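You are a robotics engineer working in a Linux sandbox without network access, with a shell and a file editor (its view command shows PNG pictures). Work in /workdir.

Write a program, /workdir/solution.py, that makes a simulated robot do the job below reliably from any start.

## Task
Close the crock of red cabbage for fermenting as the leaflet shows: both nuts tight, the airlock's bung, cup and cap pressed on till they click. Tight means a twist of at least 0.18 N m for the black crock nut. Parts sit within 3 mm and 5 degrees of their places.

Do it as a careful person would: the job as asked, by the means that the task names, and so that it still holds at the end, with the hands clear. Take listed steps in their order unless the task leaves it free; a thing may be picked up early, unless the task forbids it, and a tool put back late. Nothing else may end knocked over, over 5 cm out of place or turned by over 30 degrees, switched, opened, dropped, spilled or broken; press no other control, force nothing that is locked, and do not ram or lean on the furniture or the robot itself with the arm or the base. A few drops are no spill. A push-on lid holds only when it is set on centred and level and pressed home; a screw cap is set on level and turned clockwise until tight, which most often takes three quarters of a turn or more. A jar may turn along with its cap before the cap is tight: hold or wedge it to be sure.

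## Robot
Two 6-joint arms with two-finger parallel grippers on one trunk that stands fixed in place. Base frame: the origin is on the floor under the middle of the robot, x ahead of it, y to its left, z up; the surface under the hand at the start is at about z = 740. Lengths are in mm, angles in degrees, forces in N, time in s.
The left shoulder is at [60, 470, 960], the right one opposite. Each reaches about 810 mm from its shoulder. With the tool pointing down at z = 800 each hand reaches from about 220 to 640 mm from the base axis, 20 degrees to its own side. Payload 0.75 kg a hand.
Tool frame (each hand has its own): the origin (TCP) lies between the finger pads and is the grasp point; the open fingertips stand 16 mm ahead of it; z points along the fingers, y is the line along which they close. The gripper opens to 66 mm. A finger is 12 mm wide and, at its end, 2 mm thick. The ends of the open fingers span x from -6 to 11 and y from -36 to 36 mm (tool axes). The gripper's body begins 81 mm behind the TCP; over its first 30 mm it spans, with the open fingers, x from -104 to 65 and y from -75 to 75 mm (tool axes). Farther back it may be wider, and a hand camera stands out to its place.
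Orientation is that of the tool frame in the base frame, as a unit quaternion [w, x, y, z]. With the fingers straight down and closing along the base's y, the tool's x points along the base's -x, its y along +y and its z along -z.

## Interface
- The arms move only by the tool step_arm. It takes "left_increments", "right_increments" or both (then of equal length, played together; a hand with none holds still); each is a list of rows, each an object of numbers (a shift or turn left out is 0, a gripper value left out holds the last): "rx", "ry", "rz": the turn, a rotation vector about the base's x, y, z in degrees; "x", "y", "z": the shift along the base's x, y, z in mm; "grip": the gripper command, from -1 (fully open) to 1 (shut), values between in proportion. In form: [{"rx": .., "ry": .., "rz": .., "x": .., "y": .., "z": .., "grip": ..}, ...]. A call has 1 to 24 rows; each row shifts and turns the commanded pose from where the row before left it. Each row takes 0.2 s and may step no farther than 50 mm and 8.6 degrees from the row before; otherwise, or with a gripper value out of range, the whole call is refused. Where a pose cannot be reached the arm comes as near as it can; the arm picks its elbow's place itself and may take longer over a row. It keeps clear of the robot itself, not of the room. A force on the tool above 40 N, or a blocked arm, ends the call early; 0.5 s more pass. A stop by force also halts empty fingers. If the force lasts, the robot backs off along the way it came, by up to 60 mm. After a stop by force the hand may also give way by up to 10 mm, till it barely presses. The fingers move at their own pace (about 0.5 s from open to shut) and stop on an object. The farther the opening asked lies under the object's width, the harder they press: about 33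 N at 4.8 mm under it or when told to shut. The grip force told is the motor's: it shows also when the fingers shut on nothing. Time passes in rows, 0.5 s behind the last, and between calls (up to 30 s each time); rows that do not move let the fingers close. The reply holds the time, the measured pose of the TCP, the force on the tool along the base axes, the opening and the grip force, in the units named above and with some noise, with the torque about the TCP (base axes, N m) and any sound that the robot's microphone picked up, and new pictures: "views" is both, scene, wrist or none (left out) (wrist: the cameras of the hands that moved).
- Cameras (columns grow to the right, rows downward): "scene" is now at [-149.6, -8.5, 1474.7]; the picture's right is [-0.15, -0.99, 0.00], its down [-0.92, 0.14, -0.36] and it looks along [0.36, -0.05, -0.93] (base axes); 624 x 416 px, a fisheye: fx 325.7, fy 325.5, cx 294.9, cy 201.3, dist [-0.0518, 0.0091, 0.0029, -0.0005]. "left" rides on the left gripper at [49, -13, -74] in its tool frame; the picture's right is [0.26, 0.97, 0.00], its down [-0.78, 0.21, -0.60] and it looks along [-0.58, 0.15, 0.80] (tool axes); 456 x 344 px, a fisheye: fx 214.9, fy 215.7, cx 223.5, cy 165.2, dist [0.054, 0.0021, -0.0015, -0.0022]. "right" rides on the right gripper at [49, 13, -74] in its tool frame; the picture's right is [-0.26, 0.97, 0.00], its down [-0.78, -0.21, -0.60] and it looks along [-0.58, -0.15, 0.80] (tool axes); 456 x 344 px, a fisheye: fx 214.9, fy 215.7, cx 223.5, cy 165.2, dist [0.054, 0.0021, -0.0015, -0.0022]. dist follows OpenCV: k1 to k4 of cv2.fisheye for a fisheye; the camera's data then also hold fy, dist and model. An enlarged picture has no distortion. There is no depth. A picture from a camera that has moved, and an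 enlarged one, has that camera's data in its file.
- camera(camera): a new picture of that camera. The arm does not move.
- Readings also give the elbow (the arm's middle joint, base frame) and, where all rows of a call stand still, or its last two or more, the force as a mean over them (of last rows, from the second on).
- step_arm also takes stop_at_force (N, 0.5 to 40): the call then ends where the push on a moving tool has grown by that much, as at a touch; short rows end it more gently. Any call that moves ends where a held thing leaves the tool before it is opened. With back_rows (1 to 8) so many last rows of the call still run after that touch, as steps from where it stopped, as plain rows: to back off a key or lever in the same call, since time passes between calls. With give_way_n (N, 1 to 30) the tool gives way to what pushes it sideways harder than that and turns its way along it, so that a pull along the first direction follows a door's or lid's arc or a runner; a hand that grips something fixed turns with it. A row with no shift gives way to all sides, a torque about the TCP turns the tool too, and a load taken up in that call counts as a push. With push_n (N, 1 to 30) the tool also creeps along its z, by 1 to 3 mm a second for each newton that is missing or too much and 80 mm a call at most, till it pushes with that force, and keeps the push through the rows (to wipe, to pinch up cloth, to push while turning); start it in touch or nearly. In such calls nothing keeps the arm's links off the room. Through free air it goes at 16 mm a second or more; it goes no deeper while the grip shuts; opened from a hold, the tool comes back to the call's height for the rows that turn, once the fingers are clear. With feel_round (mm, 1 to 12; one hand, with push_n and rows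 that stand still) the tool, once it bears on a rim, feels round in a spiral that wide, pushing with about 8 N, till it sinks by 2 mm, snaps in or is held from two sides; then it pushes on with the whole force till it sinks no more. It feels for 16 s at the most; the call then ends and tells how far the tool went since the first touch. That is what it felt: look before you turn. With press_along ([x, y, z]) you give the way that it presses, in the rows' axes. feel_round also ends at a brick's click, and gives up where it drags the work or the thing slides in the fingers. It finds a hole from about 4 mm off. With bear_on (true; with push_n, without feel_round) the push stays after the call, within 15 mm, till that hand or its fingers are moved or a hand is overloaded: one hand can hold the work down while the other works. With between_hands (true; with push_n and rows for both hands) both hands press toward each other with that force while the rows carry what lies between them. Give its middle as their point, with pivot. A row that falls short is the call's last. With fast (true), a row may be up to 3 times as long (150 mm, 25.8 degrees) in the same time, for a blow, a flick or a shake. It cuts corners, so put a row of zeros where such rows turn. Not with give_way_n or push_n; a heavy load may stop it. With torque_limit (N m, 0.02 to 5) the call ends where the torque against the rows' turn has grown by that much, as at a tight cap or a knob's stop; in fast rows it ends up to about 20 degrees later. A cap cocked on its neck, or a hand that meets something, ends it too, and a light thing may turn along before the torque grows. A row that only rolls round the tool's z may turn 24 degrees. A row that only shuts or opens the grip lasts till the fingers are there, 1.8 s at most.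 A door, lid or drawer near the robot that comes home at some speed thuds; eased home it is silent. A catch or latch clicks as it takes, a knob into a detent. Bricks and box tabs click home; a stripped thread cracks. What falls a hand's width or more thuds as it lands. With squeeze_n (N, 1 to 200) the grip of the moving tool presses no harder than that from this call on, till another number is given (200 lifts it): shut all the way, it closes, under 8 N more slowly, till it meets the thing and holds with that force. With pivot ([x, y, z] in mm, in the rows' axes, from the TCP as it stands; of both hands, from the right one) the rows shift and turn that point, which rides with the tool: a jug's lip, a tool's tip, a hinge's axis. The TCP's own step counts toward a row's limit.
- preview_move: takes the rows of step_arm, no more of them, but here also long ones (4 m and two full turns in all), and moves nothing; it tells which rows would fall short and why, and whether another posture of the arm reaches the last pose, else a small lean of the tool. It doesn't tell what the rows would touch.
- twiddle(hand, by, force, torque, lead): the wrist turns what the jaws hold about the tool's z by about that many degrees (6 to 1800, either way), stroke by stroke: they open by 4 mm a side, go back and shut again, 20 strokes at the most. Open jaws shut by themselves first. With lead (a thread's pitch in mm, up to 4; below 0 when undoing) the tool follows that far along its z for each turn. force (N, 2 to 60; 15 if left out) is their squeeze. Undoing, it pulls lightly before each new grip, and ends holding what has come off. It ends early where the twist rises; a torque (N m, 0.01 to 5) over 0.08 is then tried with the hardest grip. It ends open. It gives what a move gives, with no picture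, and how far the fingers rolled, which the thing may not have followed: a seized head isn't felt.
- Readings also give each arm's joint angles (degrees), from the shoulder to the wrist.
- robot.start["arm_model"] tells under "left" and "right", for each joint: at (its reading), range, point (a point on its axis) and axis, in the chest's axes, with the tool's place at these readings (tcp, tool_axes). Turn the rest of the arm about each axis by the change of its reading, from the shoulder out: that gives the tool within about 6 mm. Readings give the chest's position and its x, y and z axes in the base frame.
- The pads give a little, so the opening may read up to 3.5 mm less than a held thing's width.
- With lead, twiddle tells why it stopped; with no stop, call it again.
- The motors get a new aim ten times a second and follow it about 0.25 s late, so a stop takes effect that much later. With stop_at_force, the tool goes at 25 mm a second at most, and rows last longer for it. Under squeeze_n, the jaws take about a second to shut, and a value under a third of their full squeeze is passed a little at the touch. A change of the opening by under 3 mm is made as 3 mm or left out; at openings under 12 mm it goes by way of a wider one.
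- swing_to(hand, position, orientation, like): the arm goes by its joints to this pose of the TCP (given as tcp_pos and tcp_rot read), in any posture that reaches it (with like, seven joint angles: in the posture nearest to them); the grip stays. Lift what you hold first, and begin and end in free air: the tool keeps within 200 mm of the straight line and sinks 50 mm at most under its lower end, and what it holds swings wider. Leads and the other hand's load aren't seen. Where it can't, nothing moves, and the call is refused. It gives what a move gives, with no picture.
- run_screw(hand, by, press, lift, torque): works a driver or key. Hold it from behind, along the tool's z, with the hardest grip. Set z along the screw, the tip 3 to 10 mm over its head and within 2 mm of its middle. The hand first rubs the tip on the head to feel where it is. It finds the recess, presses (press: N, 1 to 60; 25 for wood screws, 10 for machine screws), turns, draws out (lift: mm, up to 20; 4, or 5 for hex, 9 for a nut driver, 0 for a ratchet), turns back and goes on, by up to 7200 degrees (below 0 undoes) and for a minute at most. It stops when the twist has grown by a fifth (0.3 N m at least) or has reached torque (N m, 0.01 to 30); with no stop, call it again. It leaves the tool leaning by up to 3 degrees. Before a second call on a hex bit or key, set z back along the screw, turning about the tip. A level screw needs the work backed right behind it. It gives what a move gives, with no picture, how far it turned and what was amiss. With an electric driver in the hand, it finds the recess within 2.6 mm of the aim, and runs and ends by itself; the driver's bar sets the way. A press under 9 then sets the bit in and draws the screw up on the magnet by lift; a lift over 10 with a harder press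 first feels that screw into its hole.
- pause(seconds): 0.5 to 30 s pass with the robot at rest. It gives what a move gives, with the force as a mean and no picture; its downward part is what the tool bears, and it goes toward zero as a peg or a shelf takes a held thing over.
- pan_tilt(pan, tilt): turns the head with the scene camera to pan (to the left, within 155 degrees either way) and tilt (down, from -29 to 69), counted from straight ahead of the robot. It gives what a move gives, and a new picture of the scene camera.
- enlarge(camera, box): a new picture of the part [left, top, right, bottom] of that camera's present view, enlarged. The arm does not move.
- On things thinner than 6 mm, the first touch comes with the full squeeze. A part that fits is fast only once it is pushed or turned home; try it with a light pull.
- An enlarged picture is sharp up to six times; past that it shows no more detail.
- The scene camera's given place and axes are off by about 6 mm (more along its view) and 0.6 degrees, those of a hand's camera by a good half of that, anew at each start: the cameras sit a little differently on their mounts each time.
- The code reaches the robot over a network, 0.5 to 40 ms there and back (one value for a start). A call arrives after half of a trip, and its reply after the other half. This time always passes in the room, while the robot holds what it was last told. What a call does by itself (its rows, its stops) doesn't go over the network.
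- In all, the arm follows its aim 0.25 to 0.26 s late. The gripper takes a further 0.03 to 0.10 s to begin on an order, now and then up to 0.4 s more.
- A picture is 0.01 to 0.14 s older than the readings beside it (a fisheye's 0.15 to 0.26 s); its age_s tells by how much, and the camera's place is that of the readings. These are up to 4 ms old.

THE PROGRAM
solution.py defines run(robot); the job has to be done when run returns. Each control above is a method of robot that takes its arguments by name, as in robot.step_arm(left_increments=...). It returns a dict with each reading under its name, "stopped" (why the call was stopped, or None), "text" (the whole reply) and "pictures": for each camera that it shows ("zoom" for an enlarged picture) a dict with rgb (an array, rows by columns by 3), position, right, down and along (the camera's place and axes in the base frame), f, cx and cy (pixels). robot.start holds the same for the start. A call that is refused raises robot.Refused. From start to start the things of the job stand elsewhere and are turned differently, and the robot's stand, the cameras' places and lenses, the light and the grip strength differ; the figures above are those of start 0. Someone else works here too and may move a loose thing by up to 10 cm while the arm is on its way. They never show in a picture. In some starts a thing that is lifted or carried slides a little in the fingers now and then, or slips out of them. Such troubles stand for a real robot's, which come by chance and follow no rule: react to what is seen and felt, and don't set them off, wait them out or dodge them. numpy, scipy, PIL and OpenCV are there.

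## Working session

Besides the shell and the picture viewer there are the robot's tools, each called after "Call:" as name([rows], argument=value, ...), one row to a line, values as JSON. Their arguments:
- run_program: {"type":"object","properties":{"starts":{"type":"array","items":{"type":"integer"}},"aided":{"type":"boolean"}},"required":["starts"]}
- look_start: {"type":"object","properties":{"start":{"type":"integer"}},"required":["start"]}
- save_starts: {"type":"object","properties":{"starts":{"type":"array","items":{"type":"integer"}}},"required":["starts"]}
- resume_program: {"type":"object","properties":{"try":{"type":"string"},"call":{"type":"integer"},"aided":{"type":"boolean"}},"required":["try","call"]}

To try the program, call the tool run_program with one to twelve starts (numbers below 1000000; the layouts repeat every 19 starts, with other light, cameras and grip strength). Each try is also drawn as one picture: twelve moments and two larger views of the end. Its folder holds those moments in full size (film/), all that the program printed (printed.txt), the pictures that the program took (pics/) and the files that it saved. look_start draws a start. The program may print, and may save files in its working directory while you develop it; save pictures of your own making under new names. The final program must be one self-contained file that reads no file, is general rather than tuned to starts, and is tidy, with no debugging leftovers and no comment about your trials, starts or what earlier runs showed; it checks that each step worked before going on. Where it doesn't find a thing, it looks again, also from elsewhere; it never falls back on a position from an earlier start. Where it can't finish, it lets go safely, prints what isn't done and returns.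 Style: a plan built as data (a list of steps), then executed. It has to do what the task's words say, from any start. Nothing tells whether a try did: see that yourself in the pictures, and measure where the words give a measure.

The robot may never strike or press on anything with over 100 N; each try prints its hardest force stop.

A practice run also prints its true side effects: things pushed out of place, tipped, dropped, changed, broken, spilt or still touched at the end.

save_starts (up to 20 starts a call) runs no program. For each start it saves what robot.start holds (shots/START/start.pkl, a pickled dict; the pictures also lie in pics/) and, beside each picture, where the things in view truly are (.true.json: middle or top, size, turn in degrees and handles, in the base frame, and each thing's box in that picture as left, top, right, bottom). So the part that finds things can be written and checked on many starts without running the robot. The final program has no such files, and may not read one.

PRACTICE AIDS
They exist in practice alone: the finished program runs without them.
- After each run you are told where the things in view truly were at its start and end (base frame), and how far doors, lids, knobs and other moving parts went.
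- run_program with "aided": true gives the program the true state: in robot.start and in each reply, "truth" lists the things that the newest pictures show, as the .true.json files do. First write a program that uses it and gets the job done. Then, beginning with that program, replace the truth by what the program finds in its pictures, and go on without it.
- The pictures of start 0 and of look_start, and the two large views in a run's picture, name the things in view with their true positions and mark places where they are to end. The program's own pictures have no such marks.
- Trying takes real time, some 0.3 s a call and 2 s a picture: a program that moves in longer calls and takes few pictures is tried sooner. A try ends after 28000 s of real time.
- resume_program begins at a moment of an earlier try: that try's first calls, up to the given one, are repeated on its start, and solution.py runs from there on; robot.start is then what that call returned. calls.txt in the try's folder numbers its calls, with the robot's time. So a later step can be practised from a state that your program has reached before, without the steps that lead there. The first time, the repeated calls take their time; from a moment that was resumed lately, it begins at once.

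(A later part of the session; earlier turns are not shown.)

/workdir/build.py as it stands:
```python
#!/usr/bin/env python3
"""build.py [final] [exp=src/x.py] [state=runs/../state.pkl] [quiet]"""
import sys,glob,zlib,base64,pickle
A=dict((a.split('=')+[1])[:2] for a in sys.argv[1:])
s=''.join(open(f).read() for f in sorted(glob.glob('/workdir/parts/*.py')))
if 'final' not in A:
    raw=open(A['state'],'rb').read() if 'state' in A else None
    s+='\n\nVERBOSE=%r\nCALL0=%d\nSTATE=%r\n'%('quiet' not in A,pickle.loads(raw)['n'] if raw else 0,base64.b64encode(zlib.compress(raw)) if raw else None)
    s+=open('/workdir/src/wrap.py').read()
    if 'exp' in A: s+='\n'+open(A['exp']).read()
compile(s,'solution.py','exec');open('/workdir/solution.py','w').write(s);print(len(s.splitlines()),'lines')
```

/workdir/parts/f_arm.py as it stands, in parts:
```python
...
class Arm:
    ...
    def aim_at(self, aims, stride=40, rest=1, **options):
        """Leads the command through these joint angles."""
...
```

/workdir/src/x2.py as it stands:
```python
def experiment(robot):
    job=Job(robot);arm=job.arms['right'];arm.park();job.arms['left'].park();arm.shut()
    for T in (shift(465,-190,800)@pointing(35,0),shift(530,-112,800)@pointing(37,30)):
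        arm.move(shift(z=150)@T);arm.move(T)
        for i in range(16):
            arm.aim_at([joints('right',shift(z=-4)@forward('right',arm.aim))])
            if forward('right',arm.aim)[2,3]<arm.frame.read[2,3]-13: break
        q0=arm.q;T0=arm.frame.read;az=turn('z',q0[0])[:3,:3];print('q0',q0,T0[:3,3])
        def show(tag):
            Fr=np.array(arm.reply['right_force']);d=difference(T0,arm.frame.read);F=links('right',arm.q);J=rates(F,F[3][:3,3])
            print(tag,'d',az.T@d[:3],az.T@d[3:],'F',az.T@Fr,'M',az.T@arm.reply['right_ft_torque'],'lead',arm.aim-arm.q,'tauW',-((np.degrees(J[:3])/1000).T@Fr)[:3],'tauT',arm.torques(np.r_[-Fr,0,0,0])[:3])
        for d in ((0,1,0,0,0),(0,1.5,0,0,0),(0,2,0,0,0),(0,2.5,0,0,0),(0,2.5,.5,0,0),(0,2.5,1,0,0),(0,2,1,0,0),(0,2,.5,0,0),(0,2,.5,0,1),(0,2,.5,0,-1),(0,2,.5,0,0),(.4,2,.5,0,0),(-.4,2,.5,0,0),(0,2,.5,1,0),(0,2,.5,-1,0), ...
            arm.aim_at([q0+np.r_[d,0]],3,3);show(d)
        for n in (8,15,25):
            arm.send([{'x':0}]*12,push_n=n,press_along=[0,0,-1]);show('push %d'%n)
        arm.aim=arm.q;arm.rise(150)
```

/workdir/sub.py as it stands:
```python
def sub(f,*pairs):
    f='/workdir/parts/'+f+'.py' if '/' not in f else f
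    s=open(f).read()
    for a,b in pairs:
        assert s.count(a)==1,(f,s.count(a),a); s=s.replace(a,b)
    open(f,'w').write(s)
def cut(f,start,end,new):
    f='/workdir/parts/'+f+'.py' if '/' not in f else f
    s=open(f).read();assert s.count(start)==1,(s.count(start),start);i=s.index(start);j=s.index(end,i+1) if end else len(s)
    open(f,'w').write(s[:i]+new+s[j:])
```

```bash
cd /workdir && cat runs/015_start3/printed.txt
```

```text
q0 [34.61 43.36 81.57 -0.17 54.64 -0.35] [ 469.1 -188.2  765.5]
(0, 1, 0, 0, 0) d [ 0.36 -0.01  0.  ] [ 0.11 -0.03  0.  ] F [-3.81  0.81  6.8 ] M [-0.01  0.31 -0.01] lead [ 0.04  0.96  0.08 -0.13 -0.01  0.12] tauW [-0.4   3.39  1.02] tauT [-0.4   2.64  0.27]
(0, 1.5, 0, 0, 0) d [ 0.89 -0.13  0.  ] [ 0.08 -0.14  0.11] F [-5.16 -0.08  9.2 ] M [ 0.07  0.14 -0.03] lead [ 0.05  1.44  0.13 -0.09  0.08  0.21] tauW [0.04 4.59 1.38] tauT [0.04 3.57 0.37]
(0, 2, 0, 0, 0) d [ 0.89 -0.13  0.  ] [ 0.04 -0.25  0.11] F [-0.54  0.62 13.5 ] M [-0.01  0.36 -0.01] lead [ 0.03  2.    0.   -0.05  0.25  0.17] tauW [-0.31  6.69  3.23] tauT [-0.31  6.61  3.15]
(0, 2.5, 0, 0, 0) d [ 0.97 -0.18  0.  ] [ 0.08 -0.14  0.11] F [-6.78 -0.67 16.4 ] M [ 0.08  0.14 -0.03] lead [ 0.05  2.42  0.15 -0.09  0.07  0.22] tauW [0.33 8.17 2.88] tauT [0.34 6.84 1.55]
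(0, 2.5, 0.5, 0, 0) d [ 0.91 -0.26  0.1 ] [-0.07 -0.22  0.11] F [ 0.85 -0.35 18.1 ] M [ 0.05  0.34 -0.03] lead [0.   2.49 0.55 0.08 0.18 0.07] tauW [0.17 8.96 4.6 ] tauT [0.17 9.17 4.81]
(0, 2.5, 1, 0, 0) d [ 0.77 -0.29  0.1 ] [ 0.15 -0.29 -0.03] F [ 8.79 -0.11 20.3 ] M [-0.01  0.39 -0.02] lead [ 0.09  2.55  0.93 -0.19  0.31  0.17] tauW [ 0.05 10.    6.5 ] tauT [ 0.05 11.81  8.31]
(0, 2, 1, 0, 0) d [ 0.83 -0.21  0.  ] [ 0.15 -0.29 -0.03] F [ 7.71 -0.1  18.4 ] M [ 0.08  0.37 -0.03] lead [ 0.09  2.03  0.94 -0.19  0.31  0.16] tauW [0.04 9.07 5.85] tauT [ 0.04 10.66  7.44]
(0, 2, 0.5, 0, 0) d [ 0.83 -0.21  0.  ] [ 0.15 -0.29 -0.03] F [ 3.06  0.56 15.2 ] M [ 0.11  0.34 -0.03] lead [ 0.09  2.03  0.44 -0.19  0.31  0.16] tauW [-0.28  7.51  4.26] tauT [-0.28  8.16  4.91]
(0, 2, 0.5, 0, 1) d [ 0.08 -0.06  0.2 ] [ 0.11 -0.03 -0.03] F [ 4.38  0.01 11.6 ] M [ 0.09 -0.28 -0.03] lead [ 0.05  2.03  0.49 -0.13  1.02  0.09] tauW [-0.01  5.72  3.61] tauT [-0.01  6.62  4.5 ]
(0, 2, 0.5, 0, -1) d [ 2.96 -0.46  0.  ] [ 0.09 -0.87 -0.03] F [ 2.47  0.24 19.1 ] M [ 0.05  0.45 -0.01] lead [ 0.09  2.01  0.48 -0.12 -0.12  0.12] tauW [-0.12  9.44  5.12] tauT [-0.12 10.03  5.7 ]
(0, 2, 0.5, 0, 0) d [ 2.88 -0.41  0.1 ] [ 0.09 -0.87 -0.03] F [-0.47  0.2  13.8 ] M [ 0.   -0.06  0.  ] lead [ 0.08  2.03  0.45 -0.12  0.89  0.12] tauW [-0.1   6.83  3.31] tauT [-0.1   6.8   3.28]
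(0.4, 2, 0.5, 0, 0) d [ 2.02 -0.06  0.  ] [ 0.05 -0.61  0.11] F [-1.76 -0.97 11.6 ] M [ 0.06 -0.05 -0.01] lead [ 0.43  2.02  0.46 -0.06  0.64  0.17] tauW [0.48 5.75 2.55] tauT [0.48 5.44 2.24]
(-0.4, 2, 0.5, 0, 0) d [ 1.97 -0.14 -0.1 ] [ 0.3  -0.57 -0.03] F [ 6.33  1.95 13.6 ] M [ 0.02  0.27 -0.01] lead [-0.26  1.99  0.49 -0.38  0.59  0.32] tauW [-0.97  6.7   4.43] tauT [-0.98  8.01  5.74]
(0, 2, 0.5, 1, 0) d [ 1.91 -0.22 -0.1 ] [ 0.38 -0.72 -0.5 ] F [ 7.02 -1.81 15.3 ] M [-0.03  0.29  0.06] lead [ 0.18  2.08  0.31  0.53  0.83 -0.06] tauW [0.88 7.53 4.97] tauT [0.9  9.   6.43]
(0, 2, 0.5, -1, 0) d [ 2.02 -0.06  0.  ] [-0.31 -0.62  0.33] F [ 6.51  1.34 13.9 ] M [ 0.15  0.24 -0.06] lead [-0.12  2.02  0.45 -0.61  0.65 -0.01] tauW [-0.66  6.85  4.54] tauT [-0.67  8.2   5.89]
(0, 1, 0, 0, 0) d [0.56 0.1  0.1 ] [ 0.08 -0.14 -0.25] F [-7.41  0.01  2.5 ] M [-0.05 -0.26 -0.03] lead [ 0.02  1.    0.02 -0.09  0.12 -0.18] tauW [-0.    1.28 -0.66] tauT [-0.   -0.2  -2.13]
(0, 0, 0, 0, 0) d [ 0.72 -0.37  0.1 ] [-0.07 -0.22 -0.14] F [-3.03 -0.34  0.  ] M [ 0.06 -0.11  0.03] lead [ 0.02  0.02 -0.02  0.08  0.22 -0.18] tauW [ 0.17  0.02 -0.52] tauT [ 0.17 -0.59 -1.13]
push 8 d [ 6.31 -0.71 -0.1 ] [-0.07 -1.78 -0.14] F [-2.57  0.32 11.2 ] M [-0.01  0.12  0.03] lead [ 0.05 -0.05  0.04  0.09  1.79 -0.14] tauW [-0.16  5.56  2.31] tauT [-0.16  5.13  1.88]
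push 15 d [ 8.36 -0.91  0.1 ] [-0.02 -2.39 -0.14] F [-5.67  0.76 17.6 ] M [-0.02  0.27 -0.03] lead [ 0.1  -0.02  0.01  0.02  2.4  -0.06] tauW [-0.37  8.75  3.35] tauT [-0.37  7.79  2.39]
push 25 d [ 9.2  -0.76 -0.2 ] [-0.08 -2.61 -0.14] F [-12.57  -0.07  29.  ] M [0.06 0.38 0.02] lead [ 0.05 -0.07  0.03  0.11  2.65 -0.16] tauW [ 0.04 14.43  4.97] tauT [ 0.05 12.23  2.77]
q0 [37.63 46.12 82.79 -1.28 20.91  1.98] [ 529.4 -110.1  763.7]
(0, 1, 0, 0, 0) d [ 0.08 -0.06 -0.1 ] [-0.14 -0.07 -0.04] F [-0.85 -1.11  2.4 ] M [ 0.05  0.05 -0.04] lead [-0.05  0.99 -0.04  0.47  0.11 -0.45] tauW [0.54 1.16 0.4 ] tauT [0.66 1.25 0.49]
(0, 1.5, 0, 0, 0) d [1.51 0.48 0.  ] [-0.09 -0.59  0.02] F [ 1.41 -0.46  5.7 ] M [-0.02  0.25 -0.05] lead [-0.08  1.41 -0.07  0.37  0.74 -0.36] tauW [0.23 2.83 1.59] tauT [0.27 3.66 2.42]
(0, 2, 0, 0, 0) d [ 1.52  0.34 -0.1 ] [-0.13 -0.54 -0.26] F [-2.86 -1.58  8.6 ] M [ 0.    0.2  -0.06] lead [-0.14  1.88 -0.01  0.93  0.66 -1.16] tauW [0.77 4.15 1.46] tauT [0.94 4.54 1.85]
(0, 2.5, 0, 0, 0) d [ 1.59  0.42 -0.1 ] [-0.39 -0.36  0.05] F [-8.04 -1.25 10.  ] M [ 0.08 -0.26 -0.04] lead [-0.18  2.33  0.17  1.18  0.35 -1.02] tauW [0.6  4.72 0.82] tauT [0.75 4.35 0.45]
(0, 2.5, 0.5, 0, 0) d [ 1.52  0.34 -0.1 ] [-0.32 -0.5   0.06] F [ 3.18 -1.44 11.4 ] M [ 0.03  0.18 -0.01] lead [-0.14  2.37  0.52  0.96  0.6  -0.8 ] tauW [0.71 5.67 3.26] tauT [0.85 7.38 4.97]
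(0, 2.5, 1, 0, 0) d [ 1.45  0.4  -0.2 ] [-0.12 -0.69  0.01] F [ 9.15 -0.74 12.8 ] M [-0.02  0.17  0.03] lead [-0.09  2.42  0.82  0.5   0.95 -0.48] tauW [0.37 6.5  4.71] tauT [0.43 9.39 7.59]
(0, 2, 1, 0, 0) d [ 0.95  0.41 -0.1 ] [-0.06 -0.6  -0.09] F [ 5.63 -0.56  9.5 ] M [-0.01 -0.39  0.04] lead [-0.09  1.99  0.75  0.46  0.86 -0.56] tauW [0.28 4.79 3.28] tauT [0.32 6.73 5.22]
(0, 2, 0.5, 0, 0) d [0.87 0.47 0.  ] [-0.16 -0.45 -0.  ] F [ 1.6  -0.22  9.2 ] M [ 0.06  0.16 -0.02] lead [-0.11  1.97  0.36  0.59  0.61 -0.58] tauW [0.11 4.55 2.44] tauT [0.13 5.76 3.66]
(0, 2, 0.5, 0, 1) d [ 0.55  0.71 -0.1 ] [-0.04 -0.22 -0.12] F [ 1.18 -0.28  8.6 ] M [-0.05 -0.31 -0.01] lead [-0.12  1.96  0.47  0.48  1.28 -0.65] tauW [0.14 4.25 2.23] tauT [0.16 5.32 3.3 ]
(0, 2, 0.5, 0, -1) d [ 2.38  1.45 -0.2 ] [-0.04 -1.02  0.22] F [ 1.19 -0.92  8.6 ] M [ 0.05  0.18 -0.02] lead [-0.14  1.85  0.31  0.06  0.36  0.03] tauW [0.45 4.25 2.22] tauT [0.54 5.34 3.32]
(0, 2, 0.5, 0, 0) d [ 2.32  1.37 -0.2 ] [-0.04 -1.02  0.22] F [4.82 0.2  7.2 ] M [ 0.01 -0.27 -0.01] lead [-0.13  1.86  0.29  0.04  1.37  0.05] tauW [-0.09  3.65  2.59] tauT [-0.12  5.22  4.16]
(0.4, 2, 0.5, 0, 0) d [ 2.32  1.37 -0.1 ] [-0.21 -1.08  0.29] F [-0.35 -2.26  8.  ] M [-0.06 -0.32  0.01] lead [ 0.23  1.89  0.24  0.45  1.45 -0.23] tauW [1.1  3.91 1.79] tauT [1.34 4.68 2.56]
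(-0.4, 2, 0.5, 0, 0) d [ 2.18  1.35 -0.2 ] [-0.13 -0.95  0.16] F [0.61 0.79 8.1 ] M [ 0.03 -0.38  0.01] lead [-0.57  1.87  0.31  0.44  1.28 -0.37] tauW [-0.39  3.99  2.  ] tauT [-0.47  4.93  2.94]
(0, 2, 0.5, 1, 0) d [ 1.74  1.44 -0.1 ] [ 0.62 -0.54 -0.66] F [-4.17 -0.82  7.7 ] M [-0.04 -0.35  0.02] lead [-0.09  1.85  0.56  0.58  0.62 -0.57] tauW [0.4  3.68 1.01] tauT [0.49 3.75 1.08]
(0, 2, 0.5, -1, 0) d [ 1.64  1.64 -0.1 ] [-0.66 -0.48  0.88] F [-1.97  0.89  8.7 ] M [ 0.01 -0.04 -0.02] lead [-0.24  1.85  0.57 -0.26  0.56  0.18] tauW [-0.44  4.22  1.66] tauT [-0.53  4.77  2.21]
(0, 1, 0, 0, 0) d [ 1.52  1.48 -0.1 ] [-0.16 -0.45 -0.  ] F [-0.79 -0.53  4.1 ] M [ 0.04 -0.18 -0.02] lead [-0.23  0.86  0.07  0.75  0.5  -0.83] tauW [0.26 1.99 0.81] tauT [0.31 2.28 1.09]
(0, 0, 0, 0, 0) d [ 1.08  1.57 -0.2 ] [-0.11 -0.31 -0.03] F [ 4.94  1.49 -1.9 ] M [-0.03 -0.08  0.05] lead [-0.23 -0.12  0.06  0.66  0.36 -0.79] tauW [-0.72 -0.81  0.49] tauT [-0.89 -0.15  1.15]
push 8 d [ 7.28  1.58 -0.4 ] [-0.09 -2.35  0.06] F [-9.82  0.37 11.1 ] M [-0.01  0.23 -0.02] lead [-0.2  -0.62  0.17  0.68  2.81 -0.74] tauW [-0.2   5.18  0.71] tauT [-0.22  4.72  0.25]
push 15 d [10.53  1.86 -0.4 ] [-0.13 -3.22  0.02] F [-12.11  -0.64  17.4 ] M [0.03 0.25 0.  ] lead [-0.26 -0.94  0.42  1.08  3.73 -1.19] tauW [0.29 8.2  1.72] tauT [0.38 8.09 1.62]
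push 25 d [20.13  2.03 -0.7 ] [ 0.05 -5.59  0.07] F [-19.6   -0.04  29.5 ] M [ 0.05  0.29 -0.04] lead [-0.2  -2.    1.45  0.66  6.13 -0.81] tauW [-0.01 13.91  3.1 ] tauT [ 0.02 14.18  3.36]
```

```bash
cd /workdir && python3 - <<'EOF'
from sub import *
cut('/workdir/src/x2.py',"        for d in ((0,1","        arm.aim=arm.q","""        for d in ((0,1.5,.3,0,0),(0,3,.6,0,0),(0,3,.6,0,1),(0,3,.6,0,2),(0,3,.6,0,3),(0,3,.6,0,4),(0,3,.6,0,6),(0,3,.6,0,8),(0,3,1.2,0,8),(0,3,1.8,0,8),(0,3,.6,0,2),(0,3,.6,2,2),(0,3,.6,4,2),(0,3,.6,-2,2),(0,3,.6,-4,2),(0,3,.6,0,2),(1,3,.6,0,2),(-1,3,.6,0,2),(0,0,0,0,0)):
            arm.aim_at([q0+np.r_[d,0]],3,3);show(d)
""")
EOF
python3 build.py exp=src/x2.py
```

```text
1378 lines
```

Call:
run_program(starts=[3], aided=true)

```text
start 3: the program ran to its end; ended at 137 s after 75 calls; force stops 0; side effects: none; picture: runs/016_start3/film.png
truly, at the start (base frame, mm): red cabbage crock middle [475.0, 70.0, 806.0], turned -90.0 degrees; cabbage press middle [298.0, 314.0, 761.0], turned -91.0 degrees; crock weight middle [321.0, 197.0, 752.0], turned -70.0 degrees; crock gasket middle [502.0, 302.0, 744.0], turned 51.0 degrees; crock lid middle [513.0, -156.0, 754.0], turned 2.0 degrees; airlock float middle [362.0, -68.0, 759.0], turned 119.0 degrees; black crock nut middle [286.0, 86.0, 749.0], turned -68.0 degrees; black crock nut middle [357.0, 27.0, 749.0], turned -15.0 degrees; airlock bung middle [345.0, 99.0, 752.0], turned -121.0 degrees; airlock cup middle [282.0, -151.0, 760.0], turned 141.0 degrees; airlock cap middle [316.0, -211.0, 750.0], turned -20.0 degrees; airlock holder middle [297.0, -58.0, 750.0], turned -82.0 degrees; fermenting crock leaflet middle [677.0, 80.0, 943.0], turned -90.0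 degrees
truly, at the end (base frame, mm): red cabbage crock middle [475.0, 70.0, 806.0], turned -90.0 degrees; cabbage press middle [298.0, 314.0, 761.0], turned -91.0 degrees; crock weight middle [321.0, 197.0, 752.0], turned -70.0 degrees; crock gasket middle [502.0, 302.0, 744.0], turned 51.0 degrees; crock lid middle [513.0, -160.0, 754.0], turned 1.0 degrees; airlock float middle [362.0, -68.0, 759.0], turned 119.0 degrees; black crock nut middle [286.0, 86.0, 749.0], turned -68.0 degrees; black crock nut middle [357.0, 27.0, 749.0], turned -15.0 degrees; airlock bung middle [345.0, 99.0, 752.0], turned -121.0 degrees; airlock cup middle [282.0, -151.0, 760.0], turned 141.0 degrees; airlock cap middle [316.0, -211.0, 750.0], turned -20.0 degrees; fermenting crock leaflet middle [677.0, 80.0, 943.0], turned -90.0 degrees; airlock holder middle [297.0, -58.0, 750.0], turned -82.0 degrees; light switch rocker middle [784.0, -150.0, 1193.0], turned to 7.0 degrees (shut -7.0, open 7.0)
truly, parts that move: light switch rocker turns from -7 (shut) to 7 (open) degrees: 7 at the start, 7 to 7 on the way, 7 at the end
31 -0.22] F [ 7.24  0.26 16.8 ] M [ 0.01 -0.45  0.01] lead [ 0.15  3.7   0.59 -0.41  2.    0.24] tauW [-0.14  8.4   5.31] tauT [-0.17 11.19  8.11]
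(0, 3, 0.6, 0, 8) d [-13.31  -1.3    0.7 ] [ 0.09  4.73 -0.36] F [ 7.65 -1.68 20.4 ] M [ 0.12 -0.47 -0.05] lead [ 0.12  3.8   0.94 -0.06  2.13 -0.18] tauW [ 0.82 10.19  6.26] tauT [ 0.95 13.3   9.37]
(0, 3, 1.2, 0, 8) d [-14.53  -1.25   0.8 ] [ 0.02  4.87 -0.38] F [17.03 -0.91 19.1 ] M [ 0.08 -0.42 -0.03] lead [ 0.08  3.96  1.28  0.12  2.09 -0.35] tauW [0.44 9.66 7.66] tauT [ 0.49 14.36 12.36]
(0, 3, 1.8, 0, 8) d [-16.43  -0.93   0.9 ] [ 0.17  5.2  -0.49] F [18.32  0.12 22.3 ] M [-0.   -0.15  0.  ] lead [ 0.08  4.16  1.6  -0.05  1.83 -0.37] tauW [-0.07 11.23  8.65] tauT [-0.1  16.41 13.84]
(0, 3, 0.6, 0, 2) d [-6.12 -0.61  0.1 ] [ 0.22  1.69 -0.09] F [-14.37   0.77  21.2 ] M [-0.01  0.18  0.03] lead [ 0.13  3.51  0.24 -0.59  0.16  0.47] tauW [-0.36 10.14  2.3 ] tauT [-0.43  9.6   1.77]
(0, 3, 0.6, 2, 2) d [-5.08 -0.4   0.  ] [ 1.59  1.31 -1.42] F [-9.45 -0.85 19.8 ] M [-0.07  0.24  0.02] lead [ 0.33  3.44  0.22 -0.22  0.62  0.33] tauW [0.44 9.54 2.89] tauT [0.51 9.77 3.11]
(0, 3, 0.6, 4, 2) d [-4.66 -0.34 -0.1 ] [ 3.03  1.33 -3.02] F [-9.73 -1.89 20.3 ] M [0.04 0.01 0.01] lead [ 0.52  3.36  0.36  0.34  0.54 -0.29] tauW [0.97 9.79 2.96] tauT [ 1.12 10.01  3.18]
(0, 3, 0.6, -2, 2) d [-4.36  0.05  0.1 ] [-0.98  1.12  0.9 ] F [-9.98  2.58 19.2 ] M [ 0.12 -0.1  -0.1 ] lead [-0.18  3.39  0.26 -0.74  0.82 -0.05] tauW [-1.28  9.23  2.64] tauT [-1.51  9.32  2.74]
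(0, 3, 0.6, -4, 2) d [-4.16  0.15  0.1 ] [-2.53  1.23  2.63] F [-3.66  2.79 18.2 ] M [ 0.14  0.08 -0.08] lead [-0.39  3.34  0.41 -1.19  0.63  0.6 ] tauW [-1.38  8.88  3.6 ] tauT [-1.64  9.98  4.7 ]
(0, 3, 0.6, 0, 2) d [-4.24 -0.29  0.  ] [-0.13  1.16  0.11] F [-5.14  0.02 19.6 ] M [-0.05  0.24  0.07] lead [0.01 3.35 0.34 0.11 0.74 0.07] tauW [-0.01  9.53  3.64] tauT [-0.01 10.51  4.62]
(1, 3, 0.6, 0, 2) d [-4.04 -0.19  0.  ] [-0.07  1.11  0.28] F [-10.84  -3.18  19.4 ] M [-0.1  -0.03  0.04] lead [ 1.05  3.34  0.35 -0.3   0.8   0.61] tauW [1.57 9.32 2.53] tauT [1.88 9.28 2.49]
(-1, 3, 0.6, 0, 2) d [-3.34 -0.59  0.3 ] [ 0.35  0.91 -0.58] F [-2.52  4.94 18.2 ] M [ 0.16  0.01 -0.04] lead [-0.92  3.32  0.39 -0.17  0.98 -0.45] tauW [-2.43  8.9   3.8 ] tauT [-2.9  10.22  5.12]
(0, 0, 0, 0, 0) d [ 0.54 -2.42  1.9 ] [-0.36 -0.11 -0.21] F [-0.98  0.37 -0.5 ] M [ 0.03  0.25 -0.01] lead [ 0.11  0.18  0.04  0.96 -0.11 -0.79] tauW [-0.18 -0.27 -0.3 ] tauT [-0.21 -0.49 -0.52]
```

```bash
cd /workdir && head -24 runs/016_start3/printed.txt
```

```text
q0 [34.76 43.33 81.6  -0.17 54.64  0.06] [ 468.3 -187.2  765.6]
(0, 1.5, 0.3, 0, 0) d [0. 0. 0.] [-0.    0.    0.22] F [ 1.12  0.56 12.1 ] M [-0.04  0.22  0.01] lead [ 0.    1.5   0.3  -0.   -0.    0.22] tauW [-0.28  5.99  3.17] tauT [-0.28  6.23  3.41]
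(0, 3, 0.6, 0, 0) d [ 0.03 -0.14  0.1 ] [0.14 0.08 0.22] F [-2.05  0.2  23.9 ] M [ 0.07  0.27 -0.02] lead [ 0.07  2.96  0.7  -0.18 -0.14  0.4 ] tauW [-0.1  11.85  5.53] tauT [-0.1  11.47  5.15]
(0, 3, 0.6, 0, 1) d [-0.78 -0.07  0.1 ] [0.21 0.29 0.22] F [-2.55  0.19 16.2 ] M [ 0.09 -0.24 -0.07] lead [ 0.09  2.97  0.68 -0.26  0.65  0.46] tauW [-0.09  8.04  3.55] tauT [-0.09  7.54  3.05]
(0, 3, 0.6, 0, 2) d [-2.53 -0.31  0.  ] [0.16 0.91 0.22] F [ 2.78  0.14 17.2 ] M [ 0.   -0.19  0.03] lead [ 0.1   2.89  0.81 -0.2   0.98  0.43] tauW [-0.07  8.51  4.71] tauT [-0.07  9.04  5.24]
(0, 3, 0.6, 0, 3) d [-7.11 -0.42  0.  ] [0.2  2.58 0.11] F [-3.85 -0.98 15.8 ] M [ 0.11 -0.3  -0.07] lead [ 0.13  2.68  1.22 -0.24  0.13  0.38] tauW [0.49 7.87 3.24] tauT [0.48 6.99 2.36]
(0, 3, 0.6, 0, 4) d [-9.55 -0.43  0.2 ] [ 0.16  3.19 -0.  ] F [-0.43 -0.8  16.  ] M [ 0.02 -0.41 -0.01] lead [ 0.11  2.74  1.12 -0.19  0.55  0.22] tauW [0.4  7.95 3.87] tauT [0.39 7.71 3.64]
(0, 3, 0.6, 0, 6) d [-16.07  -0.53   0.5 ] [0.16 5.12 0.14] F [ 3.49 -0.23 17.9 ] M [ 0.06 -0.47 -0.09] lead [ 0.12  2.69  1.18 -0.17  0.61  0.37] tauW [0.11 8.88 5.01] tauT [0.11 9.28 5.42]
(0, 3, 0.6, 0, 8) d [-22.43  -0.75   0.4 ] [0.09 6.82 0.03] F [10.86 -0.84 18.1 ] M [ 0.05 -0.41 -0.02] lead [ 0.12  2.69  1.03 -0.1   1.06  0.22] tauW [0.41 8.93 6.32] tauT [ 0.39 10.69  8.07]
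(0, 3, 1.2, 0, 8) d [-24.51  -0.76   0.8 ] [0.12 7.29 0.06] F [15.67 -0.4  19.2 ] M [ 0.01 -0.39 -0.02] lead [ 0.13  2.78  1.49 -0.12  0.63  0.28] tauW [0.18 9.45 7.41] tauT [ 0.17 12.1  10.07]
(0, 3, 1.8, 0, 8) d [-28.17  -0.78   0.9 ] [0.14 7.76 0.06] F [15.17 -0.42 21.  ] M [ 0.05 -0.12 -0.01] lead [ 0.15  3.1   1.43 -0.15  0.51  0.3 ] tauW [ 0.19 10.3   7.77] tauT [ 0.18 12.77 10.24]
(0, 3, 0.6, 0, 2) d [-11.    -0.76  -0.1 ] [ 0.16  3.19 -0.  ] F [-12.3    0.87  24.7 ] M [0.02 0.38 0.02] lead [ 0.15  2.94  0.65 -0.18 -1.18  0.26] tauW [-0.41 12.3   3.96] tauT [-0.41  9.6   1.27]
(0, 3, 0.6, 2, 2) d [-9.47 -0.49 -0.1 ] [ 1.47  2.78 -0.94] F [-10.1   -3.33  24.6 ] M [-0.06  0.35  0.04] lead [ 0.66  2.93  0.68  0.26 -0.8   0.68] tauW [ 1.71 12.24  4.32] tauT [ 1.63 10.03  2.11]
(0, 3, 0.6, 4, 2) d [-8.46  1.49 -0.4 ] [ 2.71  2.51 -1.91] F [-4.71 -5.74 21.2 ] M [-0.12  0.22  0.09] lead [ 0.93  2.88  0.67  0.77 -0.51  0.82] tauW [ 2.88 10.52  4.42] tauT [2.8  9.45 3.34]
(0, 3, 0.6, -2, 2) d [-8.03  2.29  0.  ] [-0.81  2.42  1.08] F [-8.18  3.12 22.8 ] M [ 0.2   0.17 -0.18] lead [-0.6   2.92  0.73 -1.05 -0.47 -0.04] tauW [-1.59 11.34  4.21] tauT [-1.54  9.56  2.43]
(0, 3, 0.6, -4, 2) d [-6.86 -0.23  0.1 ] [-1.97  2.18  2.27] F [-1.36  5.93 23.  ] M [ 0.24  0.36 -0.23] lead [-0.78  2.88  0.81 -1.65 -0.28  0.2 ] tauW [-2.95 11.41  5.44] tauT [-2.91 11.02  5.05]
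(0, 3, 0.6, 0, 2) d [-7.06 -0.7   0.  ] [-0.37  2.28  0.97] F [-4.91  0.12 21.1 ] M [-0.03 -0.05  0.12] lead [-0.07  2.85  0.89  0.45 -0.41  0.66] tauW [-0.06 10.49  4.36] tauT [-0.05  9.38  3.24]
(1, 3, 0.6, 0, 2) d [-7.31 -0.53  0.1 ] [-0.37  2.28  0.83] F [-5.84 -3.5  21.3 ] M [-0.03 -0.15 -0.03] lead [ 0.91  2.9   0.81  0.45 -0.38  0.49] tauW [ 1.73 10.59  4.24] tauT [1.72 9.29 2.94]
(-1, 3, 0.6, 0, 2) d [-7.22 -0.59 -0.1 ] [0.57 2.22 0.11] F [-9.94  5.32 21.7 ] M [ 0.03 -0.08  0.03] lead [-0.7   2.89  0.78 -0.68 -0.29  0.79] tauW [-2.61 10.81  3.63] tauT [-2.59  8.68  1.5 ]
(0, 0, 0, 0, 0) d [-0.37 -1.93 -0.2 ] [0.1  0.33 0.36] F [0.26 0.55 0.8 ] M [ 0.03  0.26 -0.03] lead [ 0.27 -0.15  0.26 -0.13 -0.43  0.7 ] tauW [-0.27  0.4   0.24] tauT [-0.27  0.45  0.29]
q0 [37.31 46.28 82.28 -0.66 21.65  0.95] [ 531.3 -111.9  763.7]
(0, 1.5, 0.3, 0, 0) d [ 1.18 -0.27 -0.1 ] [-0.01 -0.38  0.04] F [-4.5  -0.47  5.3 ] M [ 0.06 -0.26 -0.03] lead [ 0.03  1.4   0.32 -0.05  0.45  0.11] tauW [0.23 2.51 0.4 ] tauT [0.28 2.26 0.15]
(0, 3, 0.6, 0, 0) d [ 1.34 -0.39 -0.1 ] [ 0.01 -0.65  0.08] F [ 2.09 -0.72 16.4 ] M [0.07 0.22 0.01] lead [ 0.07  2.94  0.41 -0.21  0.89  0.31] tauW [0.35 8.12 4.23] tauT [ 0.42 10.14  6.25]
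(0, 3, 0.6, 0, 1) d [ 1.06 -0.43  0.  ] [-0.06 -0.51  0.06] F [ 0.72 -0.05 13.6 ] M [ 0.07 -0.45 -0.03] lead [0.04 2.96 0.46 0.02 1.69 0.1 ] tauW [0.02 6.71 3.32] tauT [0.03 8.21 4.81]
```

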